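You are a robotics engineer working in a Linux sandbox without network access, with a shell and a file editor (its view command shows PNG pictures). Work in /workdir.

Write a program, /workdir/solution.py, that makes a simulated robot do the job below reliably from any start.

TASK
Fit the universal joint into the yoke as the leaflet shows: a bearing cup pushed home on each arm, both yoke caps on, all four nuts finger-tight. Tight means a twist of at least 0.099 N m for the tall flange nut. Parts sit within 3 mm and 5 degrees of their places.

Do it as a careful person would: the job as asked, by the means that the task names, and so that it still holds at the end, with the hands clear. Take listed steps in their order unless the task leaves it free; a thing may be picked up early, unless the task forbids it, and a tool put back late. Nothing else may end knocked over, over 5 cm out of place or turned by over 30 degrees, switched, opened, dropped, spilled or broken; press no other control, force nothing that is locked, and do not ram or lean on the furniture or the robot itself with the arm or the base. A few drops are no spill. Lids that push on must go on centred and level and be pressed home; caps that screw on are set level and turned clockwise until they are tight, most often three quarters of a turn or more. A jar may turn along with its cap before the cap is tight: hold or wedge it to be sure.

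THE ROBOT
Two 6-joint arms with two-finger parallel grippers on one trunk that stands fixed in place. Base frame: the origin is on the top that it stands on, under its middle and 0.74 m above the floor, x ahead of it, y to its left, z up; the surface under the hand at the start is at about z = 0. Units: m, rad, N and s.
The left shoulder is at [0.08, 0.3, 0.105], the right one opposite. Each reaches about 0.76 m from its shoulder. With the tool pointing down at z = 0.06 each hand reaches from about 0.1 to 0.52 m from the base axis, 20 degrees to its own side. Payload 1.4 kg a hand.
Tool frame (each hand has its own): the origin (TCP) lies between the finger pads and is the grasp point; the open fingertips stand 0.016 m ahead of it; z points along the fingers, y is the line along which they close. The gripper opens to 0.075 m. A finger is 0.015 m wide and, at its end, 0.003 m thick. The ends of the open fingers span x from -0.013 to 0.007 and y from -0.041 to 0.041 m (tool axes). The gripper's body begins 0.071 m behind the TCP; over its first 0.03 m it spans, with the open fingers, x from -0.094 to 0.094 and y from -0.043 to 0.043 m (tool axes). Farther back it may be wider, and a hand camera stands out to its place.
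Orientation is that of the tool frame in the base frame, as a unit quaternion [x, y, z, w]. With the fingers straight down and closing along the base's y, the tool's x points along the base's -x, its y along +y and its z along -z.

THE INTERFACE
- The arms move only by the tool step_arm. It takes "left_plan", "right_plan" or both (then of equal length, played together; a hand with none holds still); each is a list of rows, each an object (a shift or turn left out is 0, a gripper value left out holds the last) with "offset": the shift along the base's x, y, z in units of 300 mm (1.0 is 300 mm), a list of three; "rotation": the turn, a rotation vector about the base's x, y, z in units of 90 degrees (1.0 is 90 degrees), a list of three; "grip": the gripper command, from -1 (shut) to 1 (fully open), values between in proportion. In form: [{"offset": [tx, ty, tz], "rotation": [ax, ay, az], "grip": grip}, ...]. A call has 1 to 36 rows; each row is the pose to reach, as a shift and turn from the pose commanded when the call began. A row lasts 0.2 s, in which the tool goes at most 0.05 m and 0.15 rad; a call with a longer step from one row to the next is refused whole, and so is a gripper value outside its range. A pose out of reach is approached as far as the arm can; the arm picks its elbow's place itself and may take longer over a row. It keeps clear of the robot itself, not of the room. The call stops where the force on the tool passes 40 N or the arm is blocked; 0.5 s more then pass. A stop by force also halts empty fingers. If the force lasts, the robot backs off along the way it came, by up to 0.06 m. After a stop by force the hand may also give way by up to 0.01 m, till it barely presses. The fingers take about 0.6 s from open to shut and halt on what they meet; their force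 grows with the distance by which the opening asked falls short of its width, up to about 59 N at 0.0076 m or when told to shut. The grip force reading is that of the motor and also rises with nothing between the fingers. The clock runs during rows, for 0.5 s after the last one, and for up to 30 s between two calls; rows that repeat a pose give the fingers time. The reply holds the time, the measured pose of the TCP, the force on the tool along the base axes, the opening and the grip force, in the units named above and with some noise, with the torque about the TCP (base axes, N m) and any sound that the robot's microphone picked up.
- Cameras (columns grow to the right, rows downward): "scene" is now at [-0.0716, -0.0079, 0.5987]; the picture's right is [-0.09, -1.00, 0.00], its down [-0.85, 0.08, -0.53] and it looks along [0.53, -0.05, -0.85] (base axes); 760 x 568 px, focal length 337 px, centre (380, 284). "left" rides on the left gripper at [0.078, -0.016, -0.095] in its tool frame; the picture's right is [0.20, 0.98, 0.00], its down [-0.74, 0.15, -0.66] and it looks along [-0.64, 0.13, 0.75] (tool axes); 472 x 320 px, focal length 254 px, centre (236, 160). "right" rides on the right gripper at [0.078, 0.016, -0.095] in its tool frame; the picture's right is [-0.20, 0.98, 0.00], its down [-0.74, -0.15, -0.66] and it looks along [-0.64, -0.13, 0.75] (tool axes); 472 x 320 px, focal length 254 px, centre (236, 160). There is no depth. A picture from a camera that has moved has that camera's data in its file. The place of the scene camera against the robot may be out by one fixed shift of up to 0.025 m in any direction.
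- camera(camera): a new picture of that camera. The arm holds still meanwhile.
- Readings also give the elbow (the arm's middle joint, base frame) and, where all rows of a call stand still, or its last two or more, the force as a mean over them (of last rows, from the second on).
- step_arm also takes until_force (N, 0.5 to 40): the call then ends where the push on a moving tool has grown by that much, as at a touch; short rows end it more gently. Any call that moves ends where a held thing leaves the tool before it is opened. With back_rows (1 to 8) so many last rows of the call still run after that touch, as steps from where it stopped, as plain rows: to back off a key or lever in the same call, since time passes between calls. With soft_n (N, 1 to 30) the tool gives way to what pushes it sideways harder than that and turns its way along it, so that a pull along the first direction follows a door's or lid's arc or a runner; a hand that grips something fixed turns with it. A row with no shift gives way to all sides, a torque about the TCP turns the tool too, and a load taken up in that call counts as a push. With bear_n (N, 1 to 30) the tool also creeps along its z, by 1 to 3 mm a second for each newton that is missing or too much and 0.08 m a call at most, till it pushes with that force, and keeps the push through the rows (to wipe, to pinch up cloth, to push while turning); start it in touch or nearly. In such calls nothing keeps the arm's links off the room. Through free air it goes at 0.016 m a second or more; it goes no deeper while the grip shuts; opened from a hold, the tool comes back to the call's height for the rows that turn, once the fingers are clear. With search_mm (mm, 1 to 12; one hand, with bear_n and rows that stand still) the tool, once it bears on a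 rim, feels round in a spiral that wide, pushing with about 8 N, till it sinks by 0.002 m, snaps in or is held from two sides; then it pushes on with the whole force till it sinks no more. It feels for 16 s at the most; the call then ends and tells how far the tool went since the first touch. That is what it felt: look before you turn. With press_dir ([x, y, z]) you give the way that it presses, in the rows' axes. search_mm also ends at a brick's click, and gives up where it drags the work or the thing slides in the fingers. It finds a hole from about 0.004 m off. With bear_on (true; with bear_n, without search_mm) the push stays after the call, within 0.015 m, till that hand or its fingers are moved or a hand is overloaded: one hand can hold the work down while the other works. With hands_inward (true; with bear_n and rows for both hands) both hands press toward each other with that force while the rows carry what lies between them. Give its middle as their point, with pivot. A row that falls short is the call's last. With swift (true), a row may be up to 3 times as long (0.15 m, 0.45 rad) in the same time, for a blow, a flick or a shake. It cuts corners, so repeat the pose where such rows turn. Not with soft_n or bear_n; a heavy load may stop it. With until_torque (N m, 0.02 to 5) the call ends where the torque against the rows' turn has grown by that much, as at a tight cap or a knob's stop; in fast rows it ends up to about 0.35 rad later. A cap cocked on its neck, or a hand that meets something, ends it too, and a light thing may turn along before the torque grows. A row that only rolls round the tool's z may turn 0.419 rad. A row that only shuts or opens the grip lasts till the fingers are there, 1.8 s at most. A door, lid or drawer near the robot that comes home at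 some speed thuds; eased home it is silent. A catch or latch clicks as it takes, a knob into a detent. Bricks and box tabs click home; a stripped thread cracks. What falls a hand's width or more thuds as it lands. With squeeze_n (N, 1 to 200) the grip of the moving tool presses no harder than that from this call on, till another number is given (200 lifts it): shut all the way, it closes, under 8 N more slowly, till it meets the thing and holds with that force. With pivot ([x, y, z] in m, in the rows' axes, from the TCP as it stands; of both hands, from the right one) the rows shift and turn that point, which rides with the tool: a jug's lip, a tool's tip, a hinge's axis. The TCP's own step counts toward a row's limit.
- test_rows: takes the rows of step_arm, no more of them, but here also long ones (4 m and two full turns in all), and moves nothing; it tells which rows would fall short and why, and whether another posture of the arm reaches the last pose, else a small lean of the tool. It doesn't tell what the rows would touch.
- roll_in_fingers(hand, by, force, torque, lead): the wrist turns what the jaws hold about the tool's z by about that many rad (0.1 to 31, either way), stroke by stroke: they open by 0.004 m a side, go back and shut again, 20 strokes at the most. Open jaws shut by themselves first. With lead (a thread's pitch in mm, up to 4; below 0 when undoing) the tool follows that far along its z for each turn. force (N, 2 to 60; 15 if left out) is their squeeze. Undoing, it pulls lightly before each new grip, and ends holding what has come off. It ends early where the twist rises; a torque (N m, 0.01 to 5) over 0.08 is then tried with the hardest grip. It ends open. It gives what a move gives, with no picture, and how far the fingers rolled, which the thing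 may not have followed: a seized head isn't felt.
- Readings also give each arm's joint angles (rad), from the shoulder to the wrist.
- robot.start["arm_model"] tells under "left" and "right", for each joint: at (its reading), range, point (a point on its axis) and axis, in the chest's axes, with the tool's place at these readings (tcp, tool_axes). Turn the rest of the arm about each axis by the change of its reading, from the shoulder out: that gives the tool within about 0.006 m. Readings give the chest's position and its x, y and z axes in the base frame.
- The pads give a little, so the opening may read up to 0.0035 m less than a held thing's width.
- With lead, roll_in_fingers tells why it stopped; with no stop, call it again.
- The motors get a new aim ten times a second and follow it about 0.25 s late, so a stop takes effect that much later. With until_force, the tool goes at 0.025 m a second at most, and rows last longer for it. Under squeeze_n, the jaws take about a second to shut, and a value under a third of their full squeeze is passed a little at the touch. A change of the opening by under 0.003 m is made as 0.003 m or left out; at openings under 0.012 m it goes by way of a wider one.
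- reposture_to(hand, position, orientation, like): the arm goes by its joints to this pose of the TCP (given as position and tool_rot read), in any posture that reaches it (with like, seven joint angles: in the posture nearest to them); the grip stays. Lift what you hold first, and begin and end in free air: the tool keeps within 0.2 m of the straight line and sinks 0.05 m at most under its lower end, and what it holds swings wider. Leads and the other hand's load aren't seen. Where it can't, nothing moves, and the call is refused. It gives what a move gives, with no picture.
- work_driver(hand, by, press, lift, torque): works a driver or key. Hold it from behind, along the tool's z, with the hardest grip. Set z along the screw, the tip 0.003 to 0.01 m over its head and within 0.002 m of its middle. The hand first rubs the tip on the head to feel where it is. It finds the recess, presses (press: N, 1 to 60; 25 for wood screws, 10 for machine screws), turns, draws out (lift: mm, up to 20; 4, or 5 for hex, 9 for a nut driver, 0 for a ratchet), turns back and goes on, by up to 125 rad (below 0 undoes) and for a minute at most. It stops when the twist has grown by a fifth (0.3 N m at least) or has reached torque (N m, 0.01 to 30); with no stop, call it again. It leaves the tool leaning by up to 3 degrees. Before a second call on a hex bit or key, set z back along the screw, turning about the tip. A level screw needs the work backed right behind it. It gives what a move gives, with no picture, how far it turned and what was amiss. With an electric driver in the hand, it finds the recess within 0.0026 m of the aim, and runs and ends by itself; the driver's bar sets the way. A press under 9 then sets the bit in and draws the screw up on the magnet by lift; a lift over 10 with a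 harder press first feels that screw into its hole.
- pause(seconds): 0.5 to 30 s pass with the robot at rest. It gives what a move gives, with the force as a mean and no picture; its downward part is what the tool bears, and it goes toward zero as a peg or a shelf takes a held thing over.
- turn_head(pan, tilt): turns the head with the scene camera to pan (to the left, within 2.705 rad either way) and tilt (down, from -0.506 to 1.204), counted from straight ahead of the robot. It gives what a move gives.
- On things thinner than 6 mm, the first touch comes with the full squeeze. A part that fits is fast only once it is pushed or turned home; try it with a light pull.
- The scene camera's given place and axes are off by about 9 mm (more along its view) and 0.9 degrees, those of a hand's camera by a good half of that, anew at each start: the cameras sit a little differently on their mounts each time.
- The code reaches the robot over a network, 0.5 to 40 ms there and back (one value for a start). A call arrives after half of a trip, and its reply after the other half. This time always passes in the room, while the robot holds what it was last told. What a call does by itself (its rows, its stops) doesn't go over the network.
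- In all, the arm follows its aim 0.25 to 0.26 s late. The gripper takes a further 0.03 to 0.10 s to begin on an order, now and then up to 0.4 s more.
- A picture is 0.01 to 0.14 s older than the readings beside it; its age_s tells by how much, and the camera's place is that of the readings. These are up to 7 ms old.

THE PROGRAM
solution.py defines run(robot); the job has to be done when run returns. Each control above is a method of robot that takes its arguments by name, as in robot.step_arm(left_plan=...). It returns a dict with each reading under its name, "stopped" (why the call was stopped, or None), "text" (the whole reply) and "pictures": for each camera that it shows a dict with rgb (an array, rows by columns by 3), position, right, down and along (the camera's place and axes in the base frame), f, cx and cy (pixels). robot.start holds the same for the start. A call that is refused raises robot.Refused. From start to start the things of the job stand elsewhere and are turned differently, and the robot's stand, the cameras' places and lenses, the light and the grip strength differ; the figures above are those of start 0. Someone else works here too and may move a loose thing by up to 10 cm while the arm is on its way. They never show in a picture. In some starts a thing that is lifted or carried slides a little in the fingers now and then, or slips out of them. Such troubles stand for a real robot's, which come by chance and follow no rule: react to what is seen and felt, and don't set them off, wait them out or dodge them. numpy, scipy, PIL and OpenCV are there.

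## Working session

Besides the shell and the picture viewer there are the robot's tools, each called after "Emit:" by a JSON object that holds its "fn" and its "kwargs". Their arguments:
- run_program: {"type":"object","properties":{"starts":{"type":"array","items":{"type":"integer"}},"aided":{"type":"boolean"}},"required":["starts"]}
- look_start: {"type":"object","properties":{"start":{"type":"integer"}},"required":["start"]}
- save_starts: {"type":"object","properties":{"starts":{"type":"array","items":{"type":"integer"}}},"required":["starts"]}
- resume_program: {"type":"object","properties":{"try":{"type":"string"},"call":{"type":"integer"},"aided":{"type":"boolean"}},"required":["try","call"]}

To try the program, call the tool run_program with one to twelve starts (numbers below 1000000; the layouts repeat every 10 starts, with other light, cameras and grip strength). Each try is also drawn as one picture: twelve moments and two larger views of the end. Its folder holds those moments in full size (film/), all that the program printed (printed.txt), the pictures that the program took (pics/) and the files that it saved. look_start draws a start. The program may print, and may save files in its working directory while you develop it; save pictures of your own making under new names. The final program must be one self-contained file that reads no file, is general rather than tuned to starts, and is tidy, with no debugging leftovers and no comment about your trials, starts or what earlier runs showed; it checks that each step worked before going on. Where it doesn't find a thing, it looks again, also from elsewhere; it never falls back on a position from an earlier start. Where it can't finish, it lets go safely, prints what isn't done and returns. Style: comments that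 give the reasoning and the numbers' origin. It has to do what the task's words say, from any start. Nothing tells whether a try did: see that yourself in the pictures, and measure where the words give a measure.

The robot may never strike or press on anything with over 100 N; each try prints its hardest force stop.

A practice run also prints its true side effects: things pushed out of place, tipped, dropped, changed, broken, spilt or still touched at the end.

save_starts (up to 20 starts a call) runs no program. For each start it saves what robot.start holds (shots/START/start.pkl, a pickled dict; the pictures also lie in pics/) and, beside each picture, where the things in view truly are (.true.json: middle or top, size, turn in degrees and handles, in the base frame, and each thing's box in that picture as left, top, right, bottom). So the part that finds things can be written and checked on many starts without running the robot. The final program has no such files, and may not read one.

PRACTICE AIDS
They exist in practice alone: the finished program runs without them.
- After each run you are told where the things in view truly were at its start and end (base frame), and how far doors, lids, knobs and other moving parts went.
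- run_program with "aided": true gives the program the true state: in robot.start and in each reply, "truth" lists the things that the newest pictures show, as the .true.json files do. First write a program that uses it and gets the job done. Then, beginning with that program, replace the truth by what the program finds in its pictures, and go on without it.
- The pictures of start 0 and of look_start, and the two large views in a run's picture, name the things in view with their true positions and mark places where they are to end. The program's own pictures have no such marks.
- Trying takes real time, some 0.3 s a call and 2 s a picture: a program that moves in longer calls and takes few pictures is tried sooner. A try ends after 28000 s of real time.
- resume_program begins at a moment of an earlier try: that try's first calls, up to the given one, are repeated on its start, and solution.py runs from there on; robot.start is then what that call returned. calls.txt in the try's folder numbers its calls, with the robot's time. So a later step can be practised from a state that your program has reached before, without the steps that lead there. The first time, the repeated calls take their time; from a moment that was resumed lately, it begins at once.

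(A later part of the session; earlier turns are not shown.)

```bash
cd /workdir && cat src/kinds.py src/arm.py
```

```text
# ---------------------------------------------------------------- how the parts lie and are held

def hanging(yaw, pitch=0.0):
    """Axes of a tool that points down, its camera looking toward yaw; pitch leans the fingers that way."""
    return turn(yaw * EZ) @ turn(-pitch * EY) @ np.diag([-1.0, 1, -1])


def finger_points(width):
    one = FINGER_SKIN + width / 2 * EY
    return np.vstack([one, one * [1, -1, 1]])


class Grasps:
    """Poses of the tool in a part's frame, the part's width between the pads, and what speaks against each."""

    def __init__(self, entries):
        self.poses, self.widths, self.costs = (np.array(column, float) for column in zip(*entries))

    def tilted(self, angle):
        """The same with the part turned about the line between the pads."""
        return Grasps(zip([spin(angle * T[:3, 1]) @ T for T in self.poses], self.widths, self.costs))


def pinches(yaw, contacts, pitches=range(0, 360, 10), spots=((0, 12), (3.5, 12.6), (-3.5, 12.6))):
    """Tool poses that put a spot of the pads, 3 to 4 mm inside their edge, on a point of the part."""
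    return [pose(np.array(contact) * MM - axes @ (x, 0, z) * MM, axes) for contact in contacts for x, z in spots
            for axes in (hanging(yaw * DEG, pitch * DEG) for pitch in pitches)]


def cup_grasps():
    """The pads touch a cup along a line, which has to be long enough even where the hand is a millimetre off.

    A cup that the camera sees end on shows poorly how it sits in the fingers.
    """
    line = np.outer(np.linspace(1 - CUP_HALF, CUP_HALF - CUP_SEAL, 65), EX) * MM       # a point each 0.2 mm
    for T in pinches(0, [(x, 0, 0) for x in (-6.3, -4.5, -2, 3)]):
        x, _, z = carry(inverse(T), line).T / MM
        covered = 0.2 * np.sum((np.abs(x) < 6) & (z < 14.8))
        if covered > 3.9:
            end_on = abs(T[0, :3] @ (-0.6, 0, 0.8)) > math.cos(22 * DEG)
            yield T, 2 * CUP_RADIUS * MM, 6 / covered - 0.4 + 0.8 * end_on


def cap_grasps():
    """Across the bridge or a leg; or end to end, which leaves the fingers only 4 mm a side to spare."""
    for T in pinches(0, [(0, 0, 6.3), (19, 0, 3), (-19, 0, 3)]):
        yield T, 16 * MM, 0.0
    for T in pinches(90, [(0, 0, 0)]):
        yield T, 66 * MM, 0.8


def nut_grasps():
    """By two flats, or less well by two corners; 1.5 mm above the middle the tips stay off the flange."""
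    for yaw, width, cost in ((0, 13, 0.0), (90, 15, 1.0)):
        for T in pinches(yaw, [(0, 0, 1.5)]):
            yield T, width * MM, cost + 0.3 * (1 + T[2, 2])


def spider_grasps():
    """Only a leaning pad's corner gets down to the hub between two arms. Held by an arm, it may droop."""
    for T in pinches(0, [(30, 0, 0)], spots=[(0, 11)]):
        yield T, 16 * MM, 2.0
    for pitch in (35, 40, 45):
        for T in pinches(45, [(-0.7, -0.7, 3)], [pitch], [(7, 15.8)]):
            yield T, 34 * MM, abs(pitch - 40) / 20


def pushes():
    """Poses of the shut fingers with their tips, and nothing else, against the plane x = 0 from behind."""
    skin = finger_points(0)
    for lean, azimuth, twist in grid((0, 20, 40, 55, 65, 80), range(0, 360, 30), range(0, 360, 30)) * DEG:
        axes = turn(azimuth * EX) @ hanging(0, math.pi / 2 - lean) @ turn(twist * EZ)
        points = skin @ axes.T
        foremost = points[:, 0] > points[:, 0].max() - 0.5 * MM
        if skin[foremost, 2].min() > 15 * MM:
            yield pose(-points[foremost].mean(0), axes), 0.0, 0.0


class Kind:
    """A kind of part. Each rest is (turn vector in degrees, height in mm, degrees of yaw after which it repeats).

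    Put down leaning by one of the tilts, half of what would topple it, it still falls on the face meant.
    """

    def __init__(self, name, shape, area, weight, symmetries, rests, tilts, grasps):
        self.name, self.shape, self.weight = name, shape, weight        # N, from its volume in steel
        self.area = area * MM * MM      # what it covers of the bench
        self.tilts = [0.0] + [sign * tilt * DEG for tilt in tilts for sign in (1, -1)]
        self.symmetries, self.grasps = np.array(symmetries), Grasps(grasps)
        self.rests = [(pose(height * MM * EZ, turn(np.array(vector) * DEG)), period * DEG) for vector, height, period in rests]

    def at_rest(self, place):
        """The rest on the bare bench that is nearest to a pose."""
        options = [(rest, place @ symmetry) for rest, _ in self.rests for symmetry in self.symmetries]
        rest, place = max(options, key=lambda option: option[0][2, :3] @ option[1][2, :3])
        return lying_at(place[:3, 3] * [1, 1, 0], turn_vector(place[:3, :3] @ rest[:3, :3].T)[2]) @ rest


def turns_about(axis, count):
    return [spin(2 * math.pi * k / count * axis) for k in range(count)]


SPIDERS = Kind("spider", SPIDER, 2800, 2.8, [a @ b for a in turns_about(EZ, 4) for b in turns_about(EX, 2)],
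               [((0, 0, 0), 12, 90)], [], spider_grasps())
CUPS = Kind("cup", CUP, 700, 0.5, turns_about(EX, 24),
            [((0, 0, 0), CUP_RADIUS, 360), ((0, -90, 0), CUP_HALF, 15), ((0, 90, 0), CUP_HALF, 15)], [17], cup_grasps())
CAPS = Kind("cap", CAP, 1700, 1.0, turns_about(EZ, 2),
            [((0, 0, 0), CAP_HEIGHT / 2, 180), ((180, 0, 0), CAP_HEIGHT / 2, 180), ((90, 0, 0), 8, 360)], [20], cap_grasps())
NUTS = Kind("nut", NUT, 280, 0.1, turns_about(EZ, 6),
            [((0, 0, 0), NUT_HEIGHT / 2, 60), ((180, 0, 0), NUT_HEIGHT / 2, 60), ((90, 0, 0), 7, 360)], [15, 28], nut_grasps())
KINDS, PUSHES = (SPIDERS, CAPS, CUPS, NUTS), Grasps(pushes())


# ---------------------------------------------------------------- arms

MOVING = [0, 1, 3, 4, 5, 6]     # the third of the seven joints listed is a dummy
UPRIGHT = np.array([0, 0, 0, 0, math.pi / 2, 0])    # the joints' readings with the arm straight up
LIMIT_BERTH = 0.05              # rad kept from a joint's end: the arm's aim lies about that far off
SPRINGS = np.array([350, 350, 350, 11, 13, 8.0])    # N m a joint gives per rad that it lags
OPENING = 0.075


class Trouble(Exception):
    """A step did not go as planned."""


def chained(points, axes, angles):
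    """How each link of a chain moves when its joints turn by these angles."""
    cross, angles = np.cross(np.eye(3), axes[:, None]), np.asarray(angles)[..., None, None]
    turns = np.eye(3) + np.sin(angles) * cross + (1 - np.cos(angles)) * (cross @ cross)
    moves = np.zeros(turns.shape[:-2] + (4, 4))
    moves[..., :3, :3], moves[..., 3, 3] = turns, 1
    moves[..., :3, 3] = points - (turns @ points[..., None])[..., 0]
    for k in range(1, len(axes)):
        moves[..., k, :, :] = moves[..., k - 1, :, :] @ moves[..., k, :, :]
    return moves


class Chain:
    """An arm's geometry, from the robot's own description. All methods take many postures at once.

    Angles count from the upright arm. That lies in one plane, and its last two axes meet in the wrist.
    """

    AXES = np.array([EZ, EY, EY, EY, EX, EZ])

    def __init__(self, model, chest):
        points, axes = np.array(model["point"])[MOVING] + chest, unit(np.array(model["axis"])[MOVING])
        moves = chained(points, axes, UPRIGHT - np.array(model["at"])[MOVING])
        self.signs = np.sign(((moves[:, :3, :3] @ axes[..., None])[..., 0] * self.AXES).sum(1))
        self.limits = np.sort(self.angles(np.array(model["range"]).T), axis=0)
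        self.limits[0, 2] = 0.35        # at 0.24 rad the arm is straight, and small moves take the elbow far
        self.base = points[0] * [1, 1, 0]
        self.points = (np.array([carry(*pair) for pair in zip(moves, points)]) - self.base) * [1, 0, 1]
        self.points[4:] = self.points[5, 0], 0, self.points[4, 2]
        self.tip = pose((carry(moves[5], np.add(model["tcp"], chest)) - self.base) * [1, 0, 1])

    def angles(self, readings):
        return (np.asarray(readings)[..., MOVING] - UPRIGHT) * self.signs

    def hinges(self, joints):
        """A point of each joint's axis, the axes, and the tool's pose."""
        moves = chained(self.points, self.AXES, joints)
        moves[..., :3, 3] += self.base
        turns = moves[..., :3, :3]
        return ((turns @ self.points[..., None])[..., 0] + moves[..., :3, 3], (turns @ self.AXES[..., None])[..., 0],
                moves[..., 5, :, :] @ self.tip)

    def tool(self, joints):
        return self.hinges(joints)[2]

    def planar(self):
        """Shoulder, upper arm, forearm and wrist link as complex numbers z + ix: a pitch multiplies them."""
        flat = self.points[1:5, 2] + 1j * self.points[1:5, 0]
        return flat[0], np.diff(flat)

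    def levers(self, joints):
        """The moment of a unit weight at the wrist about each joint."""
        outward = (self.planar()[1] * np.exp(1j * np.cumsum(joints[..., 1:4], axis=-1))).imag
        levers = np.zeros(joints.shape)
        levers[..., 1:4] = np.cumsum(outward[..., ::-1], axis=-1)[..., ::-1]
        return levers

    def solve(self, places):
        """Joints for these tool poses, with the elbow up; NaN where the arm is too short."""
        places = np.asarray(places)
        axes = places[..., :3, :3]
        wrist = places[..., :3, 3] + axes @ (self.points[5] - self.tip[:3, 3]) - self.base
        bearing = np.arctan2(wrist[..., 1], wrist[..., 0])
        cos, sin = np.cos(bearing), np.sin(bearing)
        normal = cos[..., None] * axes[..., 1, :] - sin[..., None] * axes[..., 0, :]    # the plane's, in tool axes
        pitch = np.arctan2(cos * axes[..., 0, 2] + sin * axes[..., 1, 2], axes[..., 2, 2])
        root, (upper, fore, last) = self.planar()
        span = wrist[..., 2] + 1j * np.hypot(wrist[..., 0], wrist[..., 1]) - root - last * np.exp(1j * pitch)
        with np.errstate(invalid="ignore"):
            elbow = np.arccos((abs(span) ** 2 - abs(upper) ** 2 - abs(fore) ** 2) / (2 * abs(upper * fore)))
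            elbow -= np.angle(fore / upper)
            shoulder = np.angle(span / (upper + fore * np.exp(1j * elbow)))
            return np.stack([bearing, shoulder, elbow, wrap(pitch - shoulder - elbow),
                             -np.arcsin(normal[..., 2]), np.arctan2(normal[..., 0], normal[..., 1])], -1)


class Link:
    """The robot, and its newest readings."""

    def __init__(self, robot):
        self.robot, self.now = robot, dict(robot.start)

    def do(self, control, **arguments):
        try:
            reply = getattr(self.robot, control)(**arguments)
        except self.robot.Refused as refusal:
            raise Trouble(f"{control} was refused: {refusal}") from None
        self.now.update(reply)
        return reply


class Hand:
    """One arm with its gripper and camera. Poses in and out are true ones, not the motors' readings."""

    def __init__(self, link, side):
        self.link, self.side = link, side
        self.chain = Chain(link.now["arm_model"][side], np.array(link.now["chest position"]))
        self.told_base = self.chain.base
        self.errors = np.zeros(12)      # each joint's offset, and its sag for each metre of lever
        self.play = np.zeros(6)         # what the last sighting showed beyond that, in the joints
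        self.calibrated = False
        self.bench_tint = None
        self.grip, self.aim = 1.0, self.motors
        self.home = self.motors         # where it waits; at the start it stands clear of everything
        picture = Picture(link.now["pictures"][side])
        self.told_mount = inverse(self.read) @ picture.told
        self.mount, self.mount_share = self.told_mount, 0.6
        self.find_fingers(picture)

    def reading(self, name):
        return self.link.now[f"{self.side}_{name}"]

    @property
    def width(self):
        return self.reading("grip_width")

    @property
    def read(self):
        return pose(self.reading("position") + self.chain.base - self.told_base,
                    Rotation.from_quat(self.reading("tool_rot")).as_matrix())

    @property
    def motors(self):
        """The tool's pose is read more finely than the joints, so the joints are reckoned from it."""
        rough, fine = self.chain.angles(self.reading("joint angles")), self.chain.solve(self.read)
        return fine if np.abs(fine - rough).max() < 0.05 else rough

    def bend(self, joints, errors=None):
        errors = self.errors if errors is None else errors
        return errors[:6] + errors[6:12] * self.chain.levers(joints)

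    def from_motors(self, motors):
        return motors + self.bend(motors) + self.play

    def to_motors(self, joints):
        return joints - self.play - self.bend(joints - self.errors[:6])

    @property
    def joints(self):
        return self.from_motors(self.motors)

    @property
    def place(self):
        return self.chain.tool(self.joints)

    def margin(self, joints):
        """How far the motors stay from their limits; far below 0 where there is no posture."""
        with np.errstate(invalid="ignore"):
            motors = self.to_motors(joints)
        room = np.minimum(motors - self.chain.limits[0], self.chain.limits[1] - motors).min(-1)
        return np.nan_to_num(room, nan=-9.0)

    # ---- seeing

    def fingers(self):
        return [(FINGERS[side], pose(side * self.width / 2 * EY)) for side in (1, -1)]

    def find_fingers(self, picture):
        """The fingers are in every picture: where they show tells how the camera truly sits."""
        picture = picture.seen_from(self.told_mount)
        starts = [pose(self.told_mount[:3, 2] * depth * MM) for depth in range(-12, 13, 4)]
        for _, start in picture.search(self.fingers(), starts, 26, level=False)[:4]:
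            match = picture.fit(self.fingers(), start, np.eye(4), belief(4, 0.3), reaches=(6, 4, 3, 2, 2))
            if match.share > self.mount_share:
                self.mount, self.mount_share = inverse(match.place) @ self.told_mount, match.share

    def look(self, mend_mount=False):
        picture = Picture(self.link.do("camera", camera=self.side)["pictures"][self.side], self.bench_tint)
        if mend_mount:
            self.find_fingers(picture)
        self.bench_tint = picture.bench_tint
        picture.motors, picture.tool = self.motors, self.place
        picture.camera = picture.tool @ self.mount
        picture.in_front = [(shape, inverse(self.mount) @ T) for shape, T in self.fingers()]
        return picture

    def calibrate(self, target, sightings, known=None):
        """Fit the joints' errors and the base's place to sightings of a known pose.

        Each sighting is (motors, that pose in the camera's frame). Gives how far each is then off.
        A hand that is known already tells where the trunk stands.
        """
        motors, seen = (np.array(column) for column in zip(*sightings))
        self.chain.base = self.told_base + (known.chain.base - known.told_base if known else 0)
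        # Offsets of a few degrees, sag of about one, a camera known to a millimetre, and the
        # scene camera's error, which all places on the bench have in common.
        spreads = np.r_[np.full(12, 3 * DEG), np.full(3, 0.7 * MM), np.full(3, 0.3 * DEG), np.full(2, 0.003 if known else 0.015)]

        def misses(scaled):
            x = scaled * spreads
            places = self.chain.tool(motors + self.bend(motors, x)) @ nudged(self.mount, x[12:18]) @ seen
            shifts = places[:, :3, 3] + np.r_[x[18:], 0] - target[:3, 3]
            turns = turn_vector(places[:, :3, :3] @ target[:3, :3].T)
            return np.r_[shifts.ravel() / (0.6 * MM), turns.ravel() / (0.3 * DEG), scaled]

        fitted = least_squares(misses, np.zeros(20), loss="soft_l1", f_scale=2)
        x = fitted.x * spreads
        self.errors, self.play, self.chain.base = x[:12], np.zeros(6), self.chain.base + np.r_[x[18:], 0]
        return np.linalg.norm(fitted.fun[:3 * len(motors)].reshape(-1, 3), axis=1) * 0.6 * MM

    def correct(self, picture, true, seen):
        """A fixed thing at its true pose showed as if at another: the hand is off by the difference."""
        shift = true @ inverse(seen)
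        picture.tool, picture.camera = shift @ picture.tool, shift @ picture.camera
        joints = self.chain.solve(picture.tool)
        if np.isfinite(joints).all():
            self.play = joints - picture.motors - self.bend(picture.motors)

    # ---- its own room

    def body(self, width):
        """The gripper, the wrist and the camera as balls in the tool's frame: x, y, z, radius."""
        camera, stalk = self.mount[:3, 3] - 0.009 * self.mount[:3, 2], np.array([-0.014, 0, -0.125])
        groups = [(grid((-82, -44, -4), (-31, 0, 31), [-70]) * MM, 14),
                  (grid((-62, -30, -2), np.array([-1, 1]) * (width / 2 / MM + 14), [-60]) * MM, 13),
                  (grid([-44], [0], (-100, -135, -170, -205)) * MM, 36),
                  (np.linspace(stalk, camera, 4)[1:3], 11), ([camera], 20)]
        return np.vstack([np.c_[points, np.full(len(points), radius * MM)] for points, radius in groups])

    def balls(self, joints, width=OPENING):
        """For each posture the centres of the hand's balls, then 4 of the forearm, then 4 of the upper arm; and radii."""
        points, _, tools = self.chain.hinges(np.reshape(joints, (-1, 6)))
        body = self.body(width)
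        links = [points[:, k] + share * (points[:, k + 1] - points[:, k]) for k in (2, 1) for share in (0.4, 0.6, 0.8, 1)]
        return np.concatenate([carry_each(tools, body[:, :3]), np.stack(links, 1)], 1), np.r_[body[:, 3], np.full(8, 0.045)]

    # ---- moving

    def aimed(self, pressing=True):
        return self.from_motors(self.aim) if pressing else self.joints

    def run(self, path, width=None, pressing=False, **options):
        """Send rows through these postures; gives why the move ended early, or None.

        Rows count from the arm's own aim, which lies a little off where it stands. In free air that
        lag is kept, so each move takes out the miss of the one before. While pressing it must not
        add up, so then the rows count from the posture that was last aimed at.
        """
        if width is not None:
            self.grip = float(np.clip(2 * width / OPENING - 1, -1, 1))
        stations = [self.aim if pressing else self.motors]
        for motors in self.to_motors(np.array(path)):       # a row may go 0.05 m and 0.15 rad at most
            step = gap(*self.chain.tool([stations[-1], motors]))
            turning = max(size(step[3:]), abs(motors[5] - stations[-1][5]))
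            count = 1 + int(max(size(step[:3]) / 0.044, turning / (0.4 if options.get("swift") else 0.14)))
            stations += list(np.linspace(stations[-1], motors, count + 1)[1:])
        for first in range(0, len(stations) - 1, 36):
            here, *places = self.chain.tool(stations[first:first + 37])
            rows = [{"offset": (step[:3] / 0.3).tolist(), "rotation": (step[3:] / (math.pi / 2)).tolist(),
                     "grip": self.grip} for step in (gap(here, there).round(7) for there in places)]
            reply = self.link.do("step_arm", **{self.side + "_plan": rows}, **options)
            ending = reply["stopped"] or ("out of reach" if "out of reach" in reply["text"] else None)
            if ending:
                self.aim = self.motors
                return ending
        self.aim = stations[-1]
        return None

    def glide(self, *places, pace=0.012, rest=2, pressing=False, **options):
        """Go on straight lines through the poses, so far in a row, and rest for some rows."""
        poses, last = [], self.chain.tool(self.aimed(pressing))
        for place in places:
            step = gap(last, place)
            count = max(1, math.ceil(size(step[:3]) / pace), math.ceil(size(step[3:]) / 0.135))
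            poses += [nudged(last, step * (k + 1) / count) for k in range(count)]
            last = place
        path = self.chain.solve(poses)
        if self.margin(path).min() < -0.02:
            raise Trouble("a straight move is out of reach")
        return self.run(list(path) + [path[-1]] * rest, pressing=pressing, **options)

    def open_to(self, width, **options):
        return self.run([self.aimed()], width, pressing=True, **options)

    def press(self, place, force, sway=np.zeros((2, 3)), pressing=True):
        """Go to a pose and press with the fingertips: aim beyond it by what each joint's spring needs for its share.

        On the way the hand goes round an ellipse with the two half-axes of sway, which swells and dies away.
        """
        joints = self.chain.solve(place)
        if self.margin(joints) < -0.02:
            raise Trouble("the place is out of reach")
        points, axes, _ = self.chain.hinges(joints)
        aim = joints + np.cross(axes, carry(place, FINGER_SKIN[0] * EZ) - points) @ force / SPRINGS
        shares = np.linspace(0, 1, 21 if sway.any() else 6)[1:, None]
        offsets = np.c_[np.sin(5 * math.pi * shares), np.cos(5 * math.pi * shares)] @ sway * np.clip(5 * (1 - shares), 0, 1)
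        swaying = np.nan_to_num(self.chain.solve([pose(offset) @ place for offset in offsets]) - joints)
        start = self.aimed(pressing)
        return self.run(list(start + np.minimum(1.3 * shares, 1) * (aim - start) + swaying) + [aim], pressing=pressing)
```

```bash
cd /workdir && cat src/bench.py
```

```text
# ---------------------------------------------------------------- the bench

CELL = 0.004
MAP_CORNER, MAP_CELLS = np.array([-0.5, -1.0]), (350, 500)      # all that the arms can reach
UNSEEN, GREEN, WOOD, PLATE, DARK, LIGHT = range(6)              # the last two: something lies there
AXIS = pose(AXIS_HEIGHT * MM * EZ)


def opened(mask, pixels):
    """The mask without what is narrower than so many pixels."""
    return cv2.morphologyEx(mask.astype(np.uint8), cv2.MORPH_OPEN, np.ones((pixels, pixels), np.uint8)) > 0


def grown(mask, pixels):
    return cv2.dilate(mask.astype(np.uint8), np.ones((2 * pixels + 1,) * 2, np.uint8)) > 0


def distance_from(mask):
    """Each cell's distance from the marked ones, below 0 among them."""
    outside, inside = (cv2.distanceTransform(m.astype(np.uint8), cv2.DIST_L2, 5) for m in (~mask, mask))
    return np.clip(outside - inside, -500, 500) * CELL


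def nearest_value(values, known):
    """For each cell, the value of the nearest known one."""
    return values[tuple(ndimage.distance_transform_edt(~known, return_distances=False, return_indices=True))]


def column_distance(beside, above):
    return np.hypot(np.maximum(beside, 0), np.maximum(above, 0)) + np.minimum(np.maximum(beside, above), 0)


def settled(place, before):
    """A part that has slid and turned on the bench to about this place has kept its height and its tilt."""
    step = gap(before, place)
    return nudged(before, step * [1, 1, 0, 0, 0, 1])


class Thing:
    def __init__(self, kind, place):
        self.kind, self.place = kind, place


class Bench:
    """What stands and lies round the robot, as the pictures have shown it.

    All places count from the yoke as the scene camera first showed it; each hand is tied to that.
    """

    def __init__(self, yoke):
        self.yoke, self.leaflet = yoke, []
        self.fitted, self.loose = [], []        # things in the yoke, and those that were seen from close by
        self.cells = np.dstack([*(np.indices(MAP_CELLS) * CELL + MAP_CORNER[:, None, None]),
                                np.full(MAP_CELLS, BOARD_TOP * MM)])
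        self.labels = np.full(MAP_CELLS, UNSEEN, np.uint8)
        self.top, self.walls = np.ones(MAP_CELLS, bool), np.zeros(MAP_CELLS, bool)
        self.layers = []

    def index(self, points):
        return tuple(np.clip(((points[..., :2] - MAP_CORNER) / CELL + 0.5).astype(int), 0, np.array(MAP_CELLS) - 1).T)

    def near(self, point, radius):
        return np.linalg.norm(self.cells[..., :2] - point[:2], axis=-1) < radius

    def assembly(self, without=None):
        return [(YOKE, self.yoke)] + [(thing.kind.shape, thing.place) for thing in self.fitted if thing is not without]

    def sample(self, picture, image):
        """An image's value at each cell; 0 where the cell is out of view or seen too flatly."""
        offsets = self.cells - picture.camera[:3, 3]
        values = cv2.remap(image.astype(np.uint8), picture.project(self.cells).astype(np.float32), None, cv2.INTER_NEAREST)
        return values * (np.linalg.norm(offsets, axis=-1) < -2.6 * offsets[..., 2]) * (offsets @ picture.camera[:3, 2] > 0.02)

    # ---- tall things

    def gather(self, pictures, test, hidden, robot):
        """For each cell: 1 where a test of its pixel holds, -1 where it does not, 0 where no picture shows it."""
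        found = np.zeros(MAP_CELLS, np.uint8)
        for picture in pictures:
            values = self.sample(picture, (1 + test(picture)) * ~picture.cover(hidden, 0.012, robot))
            found = np.where(found > 0, found, values)
        return np.array([0, -1, 1], np.float32)[found]

    def find_leaflet(self, pictures, robot):
        """Its foot is a straight edge, 420 mm long, that faces the yoke and has bench past both ends."""
        bare = self.gather(pictures, lambda picture: picture.map("ground") > -0.2, self.assembly(), robot)
        around, best = self.cells[..., :2] - self.yoke[:2, 3], 0.5
        away, window = np.linalg.norm(around, axis=-1), np.dstack(np.indices((131, 131)) - 65) * CELL / MM
        for yaw in np.arange(-180, 0, 2) * DEG:
            u, v = np.moveaxis(window @ turn(yaw * EZ)[:2, :2], 2, 0)
            zones = [(abs(u) < 205) & (abs(v - 14) < 12), (abs(u) < 205) & (abs(v + 14) < 12),
                     (abs(abs(u) - 228) < 14) & (abs(v - 10) < 8)]
            kernel = sum(share * zone / zone.sum() for share, zone in zip((-0.4, 0.3, 0.3), zones))
            scores = cv2.filter2D(bare, -1, kernel) * (away < 0.42) * (around @ turn(yaw * EZ)[:2, 1] > 0.7 * away)
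            if scores.max() > best:
                best, foot = scores.max(), self.cells[np.unravel_index(scores.argmax(), MAP_CELLS)] * [1, 1, 0]
                self.leaflet = [(LEAFLET, lying_at(foot, yaw) @ pose(-LEAFLET.corners[:, 1].min() * EY))]

    def find_walls(self, pictures, robot):
        """Whatever else is wide and pale is taken to be tall. The floor is browner than the walls."""
        def is_pale(picture):
            tint = cv2.blur(picture.tint, (7, 7))
            return (np.abs(tint[..., 0] - 0.08) < 0.115) & (tint[..., 1] < -0.12) & (picture.light > 0.45)

        green = opened(self.gather(pictures, lambda picture: picture.like("green") > 0.5, self.leaflet, robot) > 0, 8)
        outline = cv2.convexHull(cv2.findNonZero(green.astype(np.uint8)))
        self.top = cv2.fillConvexPoly(np.zeros(MAP_CELLS, np.uint8), outline, 1) > 0
        pale = self.gather(pictures, is_pale, self.assembly() + self.leaflet, robot)
        beyond = nearest_value(pale, (pale != 0) & ~grown(self.top, 5)) > 0
        self.walls = opened(np.where(self.top, pale > 0, beyond), 16)
        self.refresh()

    # ---- low things

    def chart(self, picture):
        """Enter what a picture shows: bare bench, and blobs small enough to be a part."""
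        grounds = np.array([picture.like("green", 1.3), picture.like("wood"), picture.like("blue")])
        labels = (GREEN + grounds.argmax(0)).astype(np.uint8)
        # Bright metal mirrors the colour it lies on, but it stands out from the light around it.
        pixels_a_mm = picture.f * MM / picture.camera[2, 3]
        usual = cv2.medianBlur(np.clip(picture.light * 80, 0, 255).astype(np.uint8), 2 * int(20 * pixels_a_mm) + 1) / 80
        odd = (grounds.max(0) < 0.3) | (picture.light < 0.3) | (np.abs(picture.light - usual) > 0.3 * usual + 0.05)
        stroke = max(2, int(2.5 * pixels_a_mm))
        odd = ~opened(~opened(odd, 2), stroke)
        upper = Shape()
        upper.pieces = YOKE.pieces[1:]      # a part may lie on the plate
        hidden = picture.cover([(upper, self.yoke)] + self.assembly()[1:], 0.002) | picture.cover(self.leaflet, 0.006)
        known = picture.cover([(thing.kind.shape, thing.place) for thing in self.loose], 0.006)
        cut = picture.cover(picture.fingers(), 0.002)
        cut[:2], cut[-2:], cut[:, :2], cut[:, -2:] = True, True, True, True
        count, blobs, boxes, middles = cv2.connectedComponentsWithStats(
            opened(odd & ~hidden & ~known & ~cut, stroke + 1).astype(np.uint8))
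        depths = carry(inverse(picture.camera), picture.on_level(middles, 0.008))[:, 2]
        unsure = boxes[:, 2:4].max(1) * depths / picture.f > 0.11      # the spider is the widest part, 77 mm
        unsure[blobs[grown(cut, 2)]], unsure[0] = True, False
        labels[blobs > 0] = np.where(picture.light < 0.75, DARK, LIGHT)[blobs > 0]
        labels[hidden | known | cut | grown(unsure[blobs], stroke)] = UNSEEN
        seen = self.sample(picture, labels)
        self.labels = np.where(seen > 0, seen, self.labels)
        self.refresh()

    def clear_round(self, thing):
        """From now on the thing's own shape stands for it, and for its blob."""
        close = self.near(thing.place[:3, 3], thing.kind.shape.reach + 0.03)
        close[close] = thing.kind.shape.distance(carry(inverse(thing.place), self.cells[close])) < 0.02
        self.labels[close] = nearest_value(self.labels, np.isin(self.labels, (GREEN, WOOD, PLATE)))[close]
        self.refresh()

    def enter(self, thing):
        self.loose = [other for other in self.loose if size((other.place - thing.place)[:3, 3]) > 0.012] + [thing]
        self.clear_round(thing)

    def forget(self, point, radius):
        """What lies there is no longer known; the board is taken to be where it was."""
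        self.labels[self.near(point, radius) & (self.labels != WOOD)] = UNSEEN
        self.refresh()

    def hiding_places(self):
        """Points of the bench that no picture has shown, and that nothing is known to stand on."""
        points = self.cells[::4, ::4][(opened(self.labels == UNSEEN, 4) & self.top & ~self.walls)[::4, ::4]]
        for shape, place in self.assembly() + self.leaflet:
            points = points[shape.distance(carry(inverse(place), points + 0.004 * EZ)) > 0.006]
        return points

    def refresh(self):
        """Distances from the walls, from the board, and from where a part does or may lie (27 mm at most)."""
        low = opened(self.labels == UNSEEN, 3) | (self.labels >= DARK)
        self.layers = [(distance_from(self.walls) - 0.015, 9.0), (distance_from(low), 0.027),
                       (distance_from(opened(self.labels == WOOD, 4)), BOARD_TOP * MM)]

    def footing(self, picture, shape, place):
        """A part's pose moved along the line of sight to the height of what shows round its foot."""
        ray, lowest = (place - picture.camera)[:3, 3], carry(place, shape.corners)[:, 2].min()
        moved = {top: pose(ray * (top * MM - lowest) / ray[2]) @ place for top in (0, BOARD_TOP, PLATE_TOP)}
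        if (np.abs((inverse(self.yoke) @ moved[PLATE_TOP])[:2, 3]) < YOKE.pieces[0][0].max(0)[:2] + MM).all():
            return moved[PLATE_TOP]
        ring = circle([*moved[BOARD_TOP][:2, 3], BOARD_TOP * MM], EZ, shape.reach + MM, 48)
        x, y = picture.project(ring[picture.visible(ring, self.assembly() + [(shape, moved[BOARD_TOP])])]).astype(int).T
        return moved[BOARD_TOP if picture.like("wood")[y, x].sum() > picture.like("green")[y, x].sum() else 0]

    def glimpses(self, kind):
        """Each blob's middle, and how unlike that kind of part it is."""
        count, blobs = cv2.connectedComponents(grown((self.labels >= DARK) & self.top, 1).astype(np.uint8))
        for k in range(1, count):
            cells = (blobs == k) & (self.labels >= DARK)
            if cells.sum() >= 4:
                light = np.mean(self.labels[cells] == LIGHT)
                shade = light if kind is CAPS else max(0.0, 1 - 4 * light)
                yield self.cells[cells].mean(0), abs(math.log(cells.sum() * CELL ** 2 / kind.area)) + 1.5 * shade

    def locate(self, picture, kind, place, radius, tilts=()):
        """The merit and the match of a loose part that lies within so many metres of a pose.

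        Above 1 the part is there. A large part counts for more, as its edges are less likely to fit by chance.
        """
        pieces, others, ray = single(kind.shape), self.assembly(), (place - picture.camera)[:3, 3]
        turns = [angle * DEG * EZ for angle in (-4, 0, 4)] + list(tilts)
        places = [nudged(place, np.r_[unit(ray) * depth * MM, vector]) for depth in (-4, 0, 4) for vector in turns]
        for _, start in picture.search(pieces, places, 2 + int(radius * picture.f / size(ray)), others, alone=True)[:1]:
            tilt = 10 if len(tilts) else 0.7
            match = picture.fit(pieces, start, pose(place[:3, 3], start[:3, :3]), belief([20, 20, 2.5], [tilt, tilt, 5]), others)
            score = picture.slide(picture.template(pieces, match.place, others, alone=True), 0)[0]
            if match.count > 30:
                return match.share + score + 0.11 * math.log(kind.area / NUTS.area), match
        return 0.0, None

    def identify(self, picture, point):
        """The part that a close picture shows at about this point, or None. It may lean on something."""
        pixel, guesses = picture.project(point), []
        radius = int(0.022 * picture.f / size(point - picture.camera[:3, 3]))
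        for kind in KINDS:
            found = []
            for rest, period in kind.rests:
                foot = picture.on_level(pixel, rest[2, 3] + 0.004) - rest[2, 3] * EZ     # between bench and board
                places = [lying_at(foot, yaw) @ rest for yaw in np.arange(0, period, 10 * DEG)]
                found += picture.search(single(kind.shape), places, radius, self.assembly(), alone=True)[:2]
            for _, start in sorted(found, key=lambda entry: -entry[0])[:4]:
                start = self.footing(picture, kind.shape, start)
                merit, match = self.locate(picture, kind, start, 0.003)
                if match:       # a part that is half hidden, or a lying nut, is a few lines that many things have
                    merit -= 0.5 * np.mean(~picture.visible(carry(start, kind.shape.corners), self.assembly()))
                    merit -= 0.15 * (kind is NUTS and abs(start[2, 2]) < 0.5)
                    guesses.append((merit, kind, settled(match.place, start)))
        merit, kind, place = max(guesses, key=lambda guess: guess[0], default=(0, None, None))
        if 0.6 < merit < 1.25:
            tilts = np.vstack([circle((0, 0, 0), EZ, angle * DEG, 8) for angle in (20, 40)])
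            leaning, match = self.locate(picture, kind, place, 0.006, tilts)
            if leaning > max(merit, 1) + 0.2:
                merit, place = leaning, self.footing(picture, kind.shape, match.place)
        return Thing(kind, place) if merit > 1 else None

    # ---- room

    def distance(self, points, without=None):
        """How far each point is from the bench and from all on it. What is known less well counts as nearer."""
        room, cells = points[:, 2].copy(), self.index(points)
        for beside, top in self.layers:
            room = np.minimum(room, column_distance(beside[cells], points[:, 2] - top))
        solids = [(*solid, 0.0) for solid in self.assembly(without)] + [(*solid, 0.008) for solid in self.leaflet]
        for thing in self.loose:
            if thing is not without:
                solids.append((thing.kind.shape, thing.place, 0.002))
            if thing.kind is CUPS and thing.place[2, 3] > 0.019:
                solids.append((CRADLE, lying_at(thing.place[:3, 3], heading(thing.place[:3, 0])), 0.0))
        for shape, place, doubt in solids:
            near = np.flatnonzero(np.linalg.norm(points - place[:3, 3], axis=1) - shape.reach - doubt < np.minimum(room, 0.09))
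            room[near] = np.minimum(room[near], shape.distance(carry(inverse(place), points[near])) - doubt)
        return room


def find_yoke(picture):
    """The best match of the yoke round any yellow blob (its rest for the spider), or None."""
    _, _, boxes, middles = cv2.connectedComponentsWithStats((picture.like("yellow", 1.3) > 0.4).astype(np.uint8))
    found = []
    for middle in middles[1:][boxes[1:, 4] > 30]:
        point = picture.on_level(middle, (AXIS_HEIGHT - 12) * MM) * [1, 1, 0]
        if size(point) < 0.6:
            found += picture.search(single(YOKE), [lying_at(point, yaw * DEG) for yaw in range(-180, 0, 6)], 8)[:1]
    score, start = max(found, key=lambda entry: entry[0], default=(0, None))
    if score < 0.12:
        return None
    return picture.fit(single(YOKE), start, start, belief([20, 20, 15], [0.5, 0.5, 10]), reaches=(4, 3, 3, 2, 2)).place


def sight_yoke(picture, yoke, others, rough=False):
    """The yoke as a hand's picture shows it. The hand is off by a few mm; if rough, by up to 6 degrees and 20 mm."""
    depths, angles, pixels, firmness, reaches = (((-20, -10, 0, 10, 20), (-6, 0, 6), 70, belief(20, 4), (10, 8, 6, 4, 3, 2, 2))
                                                 if rough else ((-4, 0, 4), (0,), 16, belief(3, 0.5), (3, 3, 2, 2)))
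    places = [pose(picture.camera[:3, 2] * depth * MM) @ yoke @ spin(angle * DEG * EZ) for depth in depths for angle in angles]
    starts = [start for _, start in picture.search(single(YOKE), places, pixels, others, level=False)[:len(places) // 2 + 1][:3]]
    return max((picture.fit(single(YOKE), start, yoke, firmness, others, reaches) for start in starts or [yoke]),
               key=lambda match: match.share)
```

```bash
cd /workdir && cat src/plan.py
```

```text
# ---------------------------------------------------------------- room to move

class Room:
    """The arms among the things. One works at a time, while the other waits."""

    def __init__(self, hands, bench):
        self.hands, self.bench = hands, bench
        self.failures = []      # (hand, tool pose) where something went wrong

    def frame(self):
        """The robot's standing parts as rods (end, end, radius): the mast that leans back, and the arms' feet.

        They are 5 mm fuller than what the arm's own control keeps clear of, since it ends a move there.
        """
        middle = self.hands[0].chain.base - self.hands[0].told_base
        rods = [(middle, (0, 0, -10), (0, 0, 15), 66), (middle, (6, 0, 82), (-35, 0, 162), 34), (middle, (-111, 0, 0), (-132, 0, 700), 92)]
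        for hand in self.hands:
            rods += [(hand.chain.base, (6, -76, 42), (6, 76, 42), 43), (hand.chain.base, (0, 0, 60), (0, 0, 105), 50)]
        return [(origin + np.array(a) * MM, origin + np.array(b) * MM, radius * MM) for origin, a, b, radius in rods]

    def outline(self):
        """Balls that cover the robot in a picture, with a berth for what is not known of its pose."""
        balls = [(centre, radius + 0.025) for a, b, radius in self.frame() if b[2] < 0.2 for centre in np.linspace(a, b, 3)]
        for hand in self.hands:
            (centres,), radii = hand.balls(hand.joints)
            balls += zip(centres, radii + 0.04)
        return balls

    def clearance(self, hand, joints, width, load=None, without=None):
        """For each posture: the least distance of the arm, its fingers and a load (shape, pose in the hand)."""
        hinges, _, tools = hand.chain.hinges(np.reshape(joints, (-1, 6)))
        centres, radii = hand.balls(joints, width)
        skin = finger_points(width)
        if load:
            skin = np.vstack([skin, carry(load[1], load[0].corners[::1 + len(load[0].corners) // 60])])
        points = np.concatenate([carry_each(tools, skin), centres], 1)
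        radii = np.r_[np.zeros(len(skin)), radii]
        room = self.bench.distance(points.reshape(-1, 3), without).reshape(points.shape[:2]) - radii
        some = np.r_[0:len(skin):5, len(skin):len(radii) - 4]       # not the upper arm, which starts in its own foot
        own = [segment_distance(points[:, some], a, b) - radius - radii[some] for a, b, radius in self.frame()]
        some, shoulder, elbow = some[:-4], hinges[:, 1, None], hinges[:, 2, None]
        own += [segment_distance(points[:, some], shoulder, end) - radius - radii[some] for end, radius in ((shoulder, 0.053), (elbow, 0.038))]
        other = self.hands[hand is self.hands[0]]
        (theirs,), their_radii = other.balls(other.from_motors(other.home))
        other_arm = np.linalg.norm(centres[:, :, None] - theirs, axis=-1) - radii[len(skin):, None] - their_radii - 0.07
        return np.min([room.min(1), other_arm.min((1, 2))] + [distance.min(1) for distance in own], axis=0)

    def waiting_posture(self, hand):
        """A hand that starts near the yoke would be in the other's way: it waits turned outward, where there is room."""
        outward = np.sign(hand.chain.base[1]) * np.eye(6)[0]
        options = np.array([hand.motors + angle * DEG * outward for angle in range(0, 60, 10)])
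        free = np.cumprod(self.clearance(hand, options, OPENING)[1:] > 0.012).sum()
        away = np.linalg.norm((hand.chain.tool(options) - self.bench.yoke)[:free + 1, :2, 3], axis=1)
        return options[np.minimum(away, 0.33).argmax()]

    def risk(self, hand, tools, widths, without=None, thorough=True):
        """What speaks against each tool pose: 1 for a berth of 1.2 mm; infinite where it can't be taken."""
        joints = hand.chain.solve(tools)
        margin, widths = hand.margin(joints), np.broadcast_to(widths, np.shape(tools)[:-2])
        risk = np.where(margin > LIMIT_BERTH, 0.05 / np.maximum(margin, LIMIT_BERTH), np.inf)
        for width in np.unique(widths) if thorough else ():
            some = np.isfinite(risk) & (widths == width)
            if some.any():
                chunks = np.array_split(joints[some], 1 + some.sum() // 500)
                clear = np.concatenate([self.clearance(hand, chunk, width, without=without) for chunk in chunks])
                risk[some] += np.where(clear > 0.4 * MM, 1.2 * MM / np.maximum(clear, 0.4 * MM), np.inf)
        for failed, place in self.failures if thorough else ():
            apart = np.linalg.norm((np.asarray(tools) - place)[..., :3, :] * [0.06, 0.06, 0.06, 1], axis=(-1, -2))
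            risk += 1.5 * (failed is hand) * np.exp(-(apart / 0.04) ** 2)
        return risk

    def route(self, hand, goal, width, load, berth):
        """Postures close together, and their clearances, from where the hand is to the goal; or None.

        The shortest way through random postures near the straight one. A leg is only checked once a
        way uses it. Near the two ends it need not be clearer than they are.
        """
        start, chance = hand.joints, np.random.default_rng(len(self.failures))
        ends = hand.chain.tool(np.array([start, goal]))[:, :3, 3]
        ends_clear = self.clearance(hand, [start, goal], width, load)

        def spare(joints):
            clear = self.clearance(hand, joints, width, load)
            away = np.linalg.norm(hand.chain.tool(joints)[:, None, :3, 3] - ends, axis=-1)
            return clear, clear - np.minimum(berth, (ends_clear - MM + 0.12 * away).min(1))

        shares = np.clip(chance.uniform(-0.5, 1.5, (400, 1)), 0, 1)
        noise = chance.normal(size=(400, 6)) * [0.15, 0.35, 0.35, 0.3, 0.1, 0.15] * chance.uniform(0.1, 1.3, (400, 1))
        raised = hand.chain.solve([pose(z * EZ) @ hand.chain.tool(end) for end in (start, goal) for z in (0.02, 0.05, 0.09)])
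        nodes = np.vstack([raised, start + shares * (goal - start) + noise])
        nodes = nodes[hand.margin(nodes) > LIMIT_BERTH]
        nodes = np.vstack([start, goal, nodes[spare(nodes)[1] > 0][:120]])
        marks = np.c_[nodes * [0.2, 0.15, 0.12, 0.08, 0.08, 0.05], hand.chain.tool(nodes)[:, :3, 3]]
        lengths = np.linalg.norm(marks[:, None] - marks, axis=-1)
        costs, legs = lengths * (1 + 0.5 * lengths) + 0.08, {}
        for _ in range(400):
            total, before = dijkstra(costs, indices=1, return_predecessors=True)
            if not np.isfinite(total[0]):
                break
            a, way = 0, []
            while a != 1:
                b = before[a]
                if (a, b) not in legs:
                    joints = np.linspace(nodes[a], nodes[b], 2 + int(lengths[a, b] / 0.008))[1:]
                    clear, room = spare(joints)
                    if room.min() < 0:
                        costs[a, b] = costs[b, a] = 0       # no leg
                        break
                    legs[a, b] = joints, clear
                way.append(legs[a, b])
                a = b
            else:
                return tuple(np.concatenate(column) for column in zip(*way))
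        return None

    def way(self, hand, goal, width, load):
        berth = 0.016 if hand.calibrated else 0.04
        way = self.route(hand, goal, width, load, berth) or self.route(hand, goal, width, load, berth / 2)
        if way is None:
            raise Trouble("there is no clear way")
        return way

    def follow(self, hand, joints, clear):
        """Go along a way, slowly where things are near."""
        places, rows, last = hand.chain.tool(joints), [], hand.place
        for k in range(len(joints) - 1):
            step, pace = gap(last, places[k + 1]), np.clip(clear[max(k - 3, 0):k + 5].min(), 0.012, 0.042)
            if size(step[:3]) > pace or size(step[3:]) > 0.138:
                rows.append(joints[k])
                last = places[k]
        ending = hand.run(rows + [joints[-1]] * 2)
        if ending:
            raise Trouble(ending)

    def travel(self, hand, goal, width=None, load=None):
        """Go to a posture round all that is in the way. The fingers go to the width as soon as they have room for it."""
        def room_for_fingers(joints):
            return np.min([self.clearance(hand, joints, one) for one in np.linspace(hand.width, width, 5)], axis=0)

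        if width is not None and abs(width - hand.width) > 2 * MM:
            if room_for_fingers(hand.joints)[0] < 5 * MM:
                joints, clear = self.way(hand, goal, hand.width, None)
                count = 1 + np.minimum(room_for_fingers(joints), 0.008).argmax()
                self.follow(hand, joints[:count], clear[:count])
            hand.open_to(width)
        self.follow(hand, *self.way(hand, goal, hand.width, load))

    def views(self, hand, point, distances=(0.17, 0.21, 0.26)):
        """Tool poses whose camera has the point in the clear part of its picture, over the fingers; and costs.

        Near and steep views are best: in a flat one, things hide each other and seem to lie farther off.
        """
        ray = hand.mount[:3, :3] @ unit([0, -math.tan(16 * DEG), 1])
        options = grid(np.arange(0, 360, 20) * DEG, np.arange(-15, 46, 15) * DEG, np.arange(-40, 41, 20) * DEG, distances)
        axes = np.array([hanging(yaw, pitch) @ turn(lean * EX) for yaw, pitch, lean, _ in options])
        tools = np.array([pose(point - R @ (hand.mount[:3, 3] + ray * d), R) for R, d in zip(axes, options[:, 3])])
        costs = self.risk(hand, tools, OPENING, thorough=False) + 8 * (options[:, 3] - distances[0]) + 4 * (1 + (axes @ ray)[:, 2]) ** 2
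        index = np.flatnonzero(np.isfinite(costs))
        if len(index):
            spare = self.clearance(hand, hand.chain.solve(tools[index]), OPENING) - (0.008 if hand.calibrated else 0.03)
            costs[index] += np.where(spare > 0, 0.006 / np.maximum(spare, 1e-4), np.inf)
        return tools[np.isfinite(costs)], costs[np.isfinite(costs)]


# ---------------------------------------------------------------- choosing grasps

HOVER = pose(0.035 * EZ)        # from this far up a part is approached, and so far it is lifted
STOP_COST = 2.5                 # of putting a part down to take it anew
SPARE, SLACK = 0.014, 0.006     # how much wider than a part the fingers open to take it, and to let it go


class Goal:
    """A place in the yoke. The part comes in against the way out, which is given in the seat's frame.

    Distances along it (mm): at lead the part is still free, within catch it stays when let go, and
    the hand lets go at one of the shorts. On the way in it sways by so many mm along the seat's axes.
    """

    def __init__(self, name, kind, seat, way_out, lead, catch, shorts, sway):
        self.name, self.kind, self.seat, self.way_out = name, kind, seat, np.array(way_out, float)
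        self.lead, self.catch, self.shorts, self.sway = lead * MM, catch * MM, np.array(shorts) * MM, np.array(sway) * MM
        self.thing, self.pushes, self.done = None, 0, False     # the part in this place, once there is one


class Choice:
    """A hand, its pose in the part's frame, and where the part is then: a pose, or a distance short of the seat."""

    def __init__(self, cost, hand=None, grasp=None, width=None, place=None, short=None):
        self.cost, self.hand, self.grasp, self.width, self.place, self.short = cost, hand, grasp, width, place, short


def cheapest(choices):
    return min(choices, key=lambda choice: choice.cost, default=Choice(np.inf))


class Planner:
    """The least risky way of a part to its seat: straight, or by stops on the bench where it is taken anew.

    Stops hand a part over to the other arm, turn it round, or turn it over.
    """

    def __init__(self, room, goal, seat):
        self.room, self.goal, self.kind, self.seat = room, goal, goal.kind, seat
        self.direct = {hand: self.seat_risks(hand, self.kind.grasps).min((0, 2)) for hand in room.hands}
        self.stops, self.ahead = None, self.direct      # for each hand and grasp, the cost still to come

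    def risks(self, hand, grasps, place, moves, spare, **options):
        """Risks by move (a level one, of the part at this place), by grasp and by the part's symmetry."""
        holds = place @ self.kind.symmetries @ grasps.poses[:, None]
        lowest = np.min(holds[..., 2, :] @ np.c_[finger_points(0), np.ones(2 * len(FINGER_SKIN))].T, axis=-1)
        slant = np.abs(holds[..., 2, 1])
        some = (holds[..., 2, 2] < -0.45) & (slant < 0.55) & (lowest > MM + slant * grasps.widths[:, None] / 2)
        widths = np.minimum(grasps.widths + spare, OPENING)[np.nonzero(some)[0]]
        table = np.full((len(moves),) + some.shape, np.inf, np.float32)
        table[:, some] = self.room.risk(hand, np.array(moves)[:, None] @ holds[some], widths, **options)
        return table + 2.5 * slant.astype(np.float32) + grasps.costs[:, None].astype(np.float32) / 2

    def seat_risks(self, hand, grasps):
        goal, out = self.goal, self.seat[:3, :3] @ self.goal.way_out
        risks = self.risks(hand, grasps, self.seat, [pose(out * d) for d in (*goal.shorts, goal.lead)], SLACK)
        on_the_way = np.maximum.accumulate(risks[::-1])[:0:-1]
        return on_the_way + 0.04 * goal.shorts[:, None, None] / MM + 0.4 * (not hand.calibrated)

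    def bench_risks(self, hand, grasps, place, without=None):
        return self.risks(hand, grasps, place, [np.eye(4), HOVER], SPARE, without=without).max(0)

    def pick(self, thing):
        """The grasp to begin with."""
        def best(hand):
            costs = risks[hand] + self.ahead[hand][:, None] + 0.4 * (not hand.calibrated)
            g, s = np.unravel_index(costs.argmin(), costs.shape)
            return Choice(costs[g, s], hand, self.kind.symmetries[s] @ grasps.poses[g], grasps.widths[g])

        grasps = self.kind.grasps
        risks = {hand: self.bench_risks(hand, grasps, thing.place, thing) for hand in self.room.hands}
        if cheapest(map(best, self.room.hands)).cost > STOP_COST + 2:
            self.consider_stops()
        return cheapest(map(best, self.room.hands))

    def consider_stops(self):
        """Clear spots near the yoke, with each rest and yaw; then the cost to come, over up to three stops."""
        if self.stops is not None:
            return
        bench, grasps = self.room.bench, self.kind.grasps
        spots = bench.cells[::12, ::12][(distance_from(bench.labels != GREEN) > self.kind.shape.reach + 0.022)[::12, ::12]]
        spots = spots[np.argsort(np.linalg.norm(spots - bench.yoke[:3, 3], axis=1))][:36] * [1, 1, 0]
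        self.stops = [(rest, np.array([lying_at(spot, yaw) for spot in spots for yaw in np.arange(0, period, 30 * DEG)]))
                      for rest, period in self.kind.rests if len(spots)]
        if not self.stops:
            return
        tables = {hand: [self.stop_risks(hand, grasps.tilted(tilt)) + 4 * abs(tilt) for tilt in self.kind.tilts]
                  for hand in self.room.hands}
        for _ in range(3):
            self.onward = np.min([(tables[hand][0] + self.ahead[hand]).min(1) for hand in tables], axis=0) + STOP_COST
            self.ahead = {hand: np.minimum(self.direct[hand], (np.min(tables[hand], 0) + self.onward[:, None]).min(0))
                          for hand in tables}

    def stop_risks(self, hand, grasps):
        """By stop and grasp, for reach alone."""
        return np.concatenate([self.risks(hand, grasps, rest, moves, SPARE, thorough=False).min(2) + 0.3
                               for rest, moves in self.stops])

    def put(self, hand, grasp, width):
        """Where to bring a part that is held: to its seat, or to a stop."""
        held = Grasps([(grasp, round(width, 3), 0.0)])
        risks = self.seat_risks(hand, held)[:, 0]
        short, s = np.unravel_index(risks.argmin(), risks.shape)
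        best = Choice(risks[short, s], hand, place=self.kind.symmetries[s], short=self.goal.shorts[short])
        if best.cost > STOP_COST + 1.5:
            self.consider_stops()
        if not self.stops:
            return best
        places = np.concatenate([moves @ rest for rest, moves in self.stops])
        hopes = np.array([self.stop_risks(hand, held.tilted(tilt))[:, 0] + 4 * abs(tilt) + self.onward for tilt in self.kind.tilts])
        for tried, index in enumerate(np.argsort(hopes, axis=None)[:150]):     # now with all that stands near
            t, k = np.unravel_index(index, hopes.shape)
            if hopes[t, k] > best.cost - 0.5 - 0.05 * tried:
                break
            tilt = spin(self.kind.tilts[t] * grasp[:3, 1])
            risks = self.bench_risks(hand, held.tilted(self.kind.tilts[t]), places[k])[0] + 4 * abs(self.kind.tilts[t]) + STOP_COST
            if risks.min() < best.cost:
                cost = risks.min() + self.pick(Thing(self.kind, places[k])).cost
                best = cheapest([best, Choice(cost, hand, place=places[k] @ self.kind.symmetries[risks.argmin()] @ tilt)])
        return best
```

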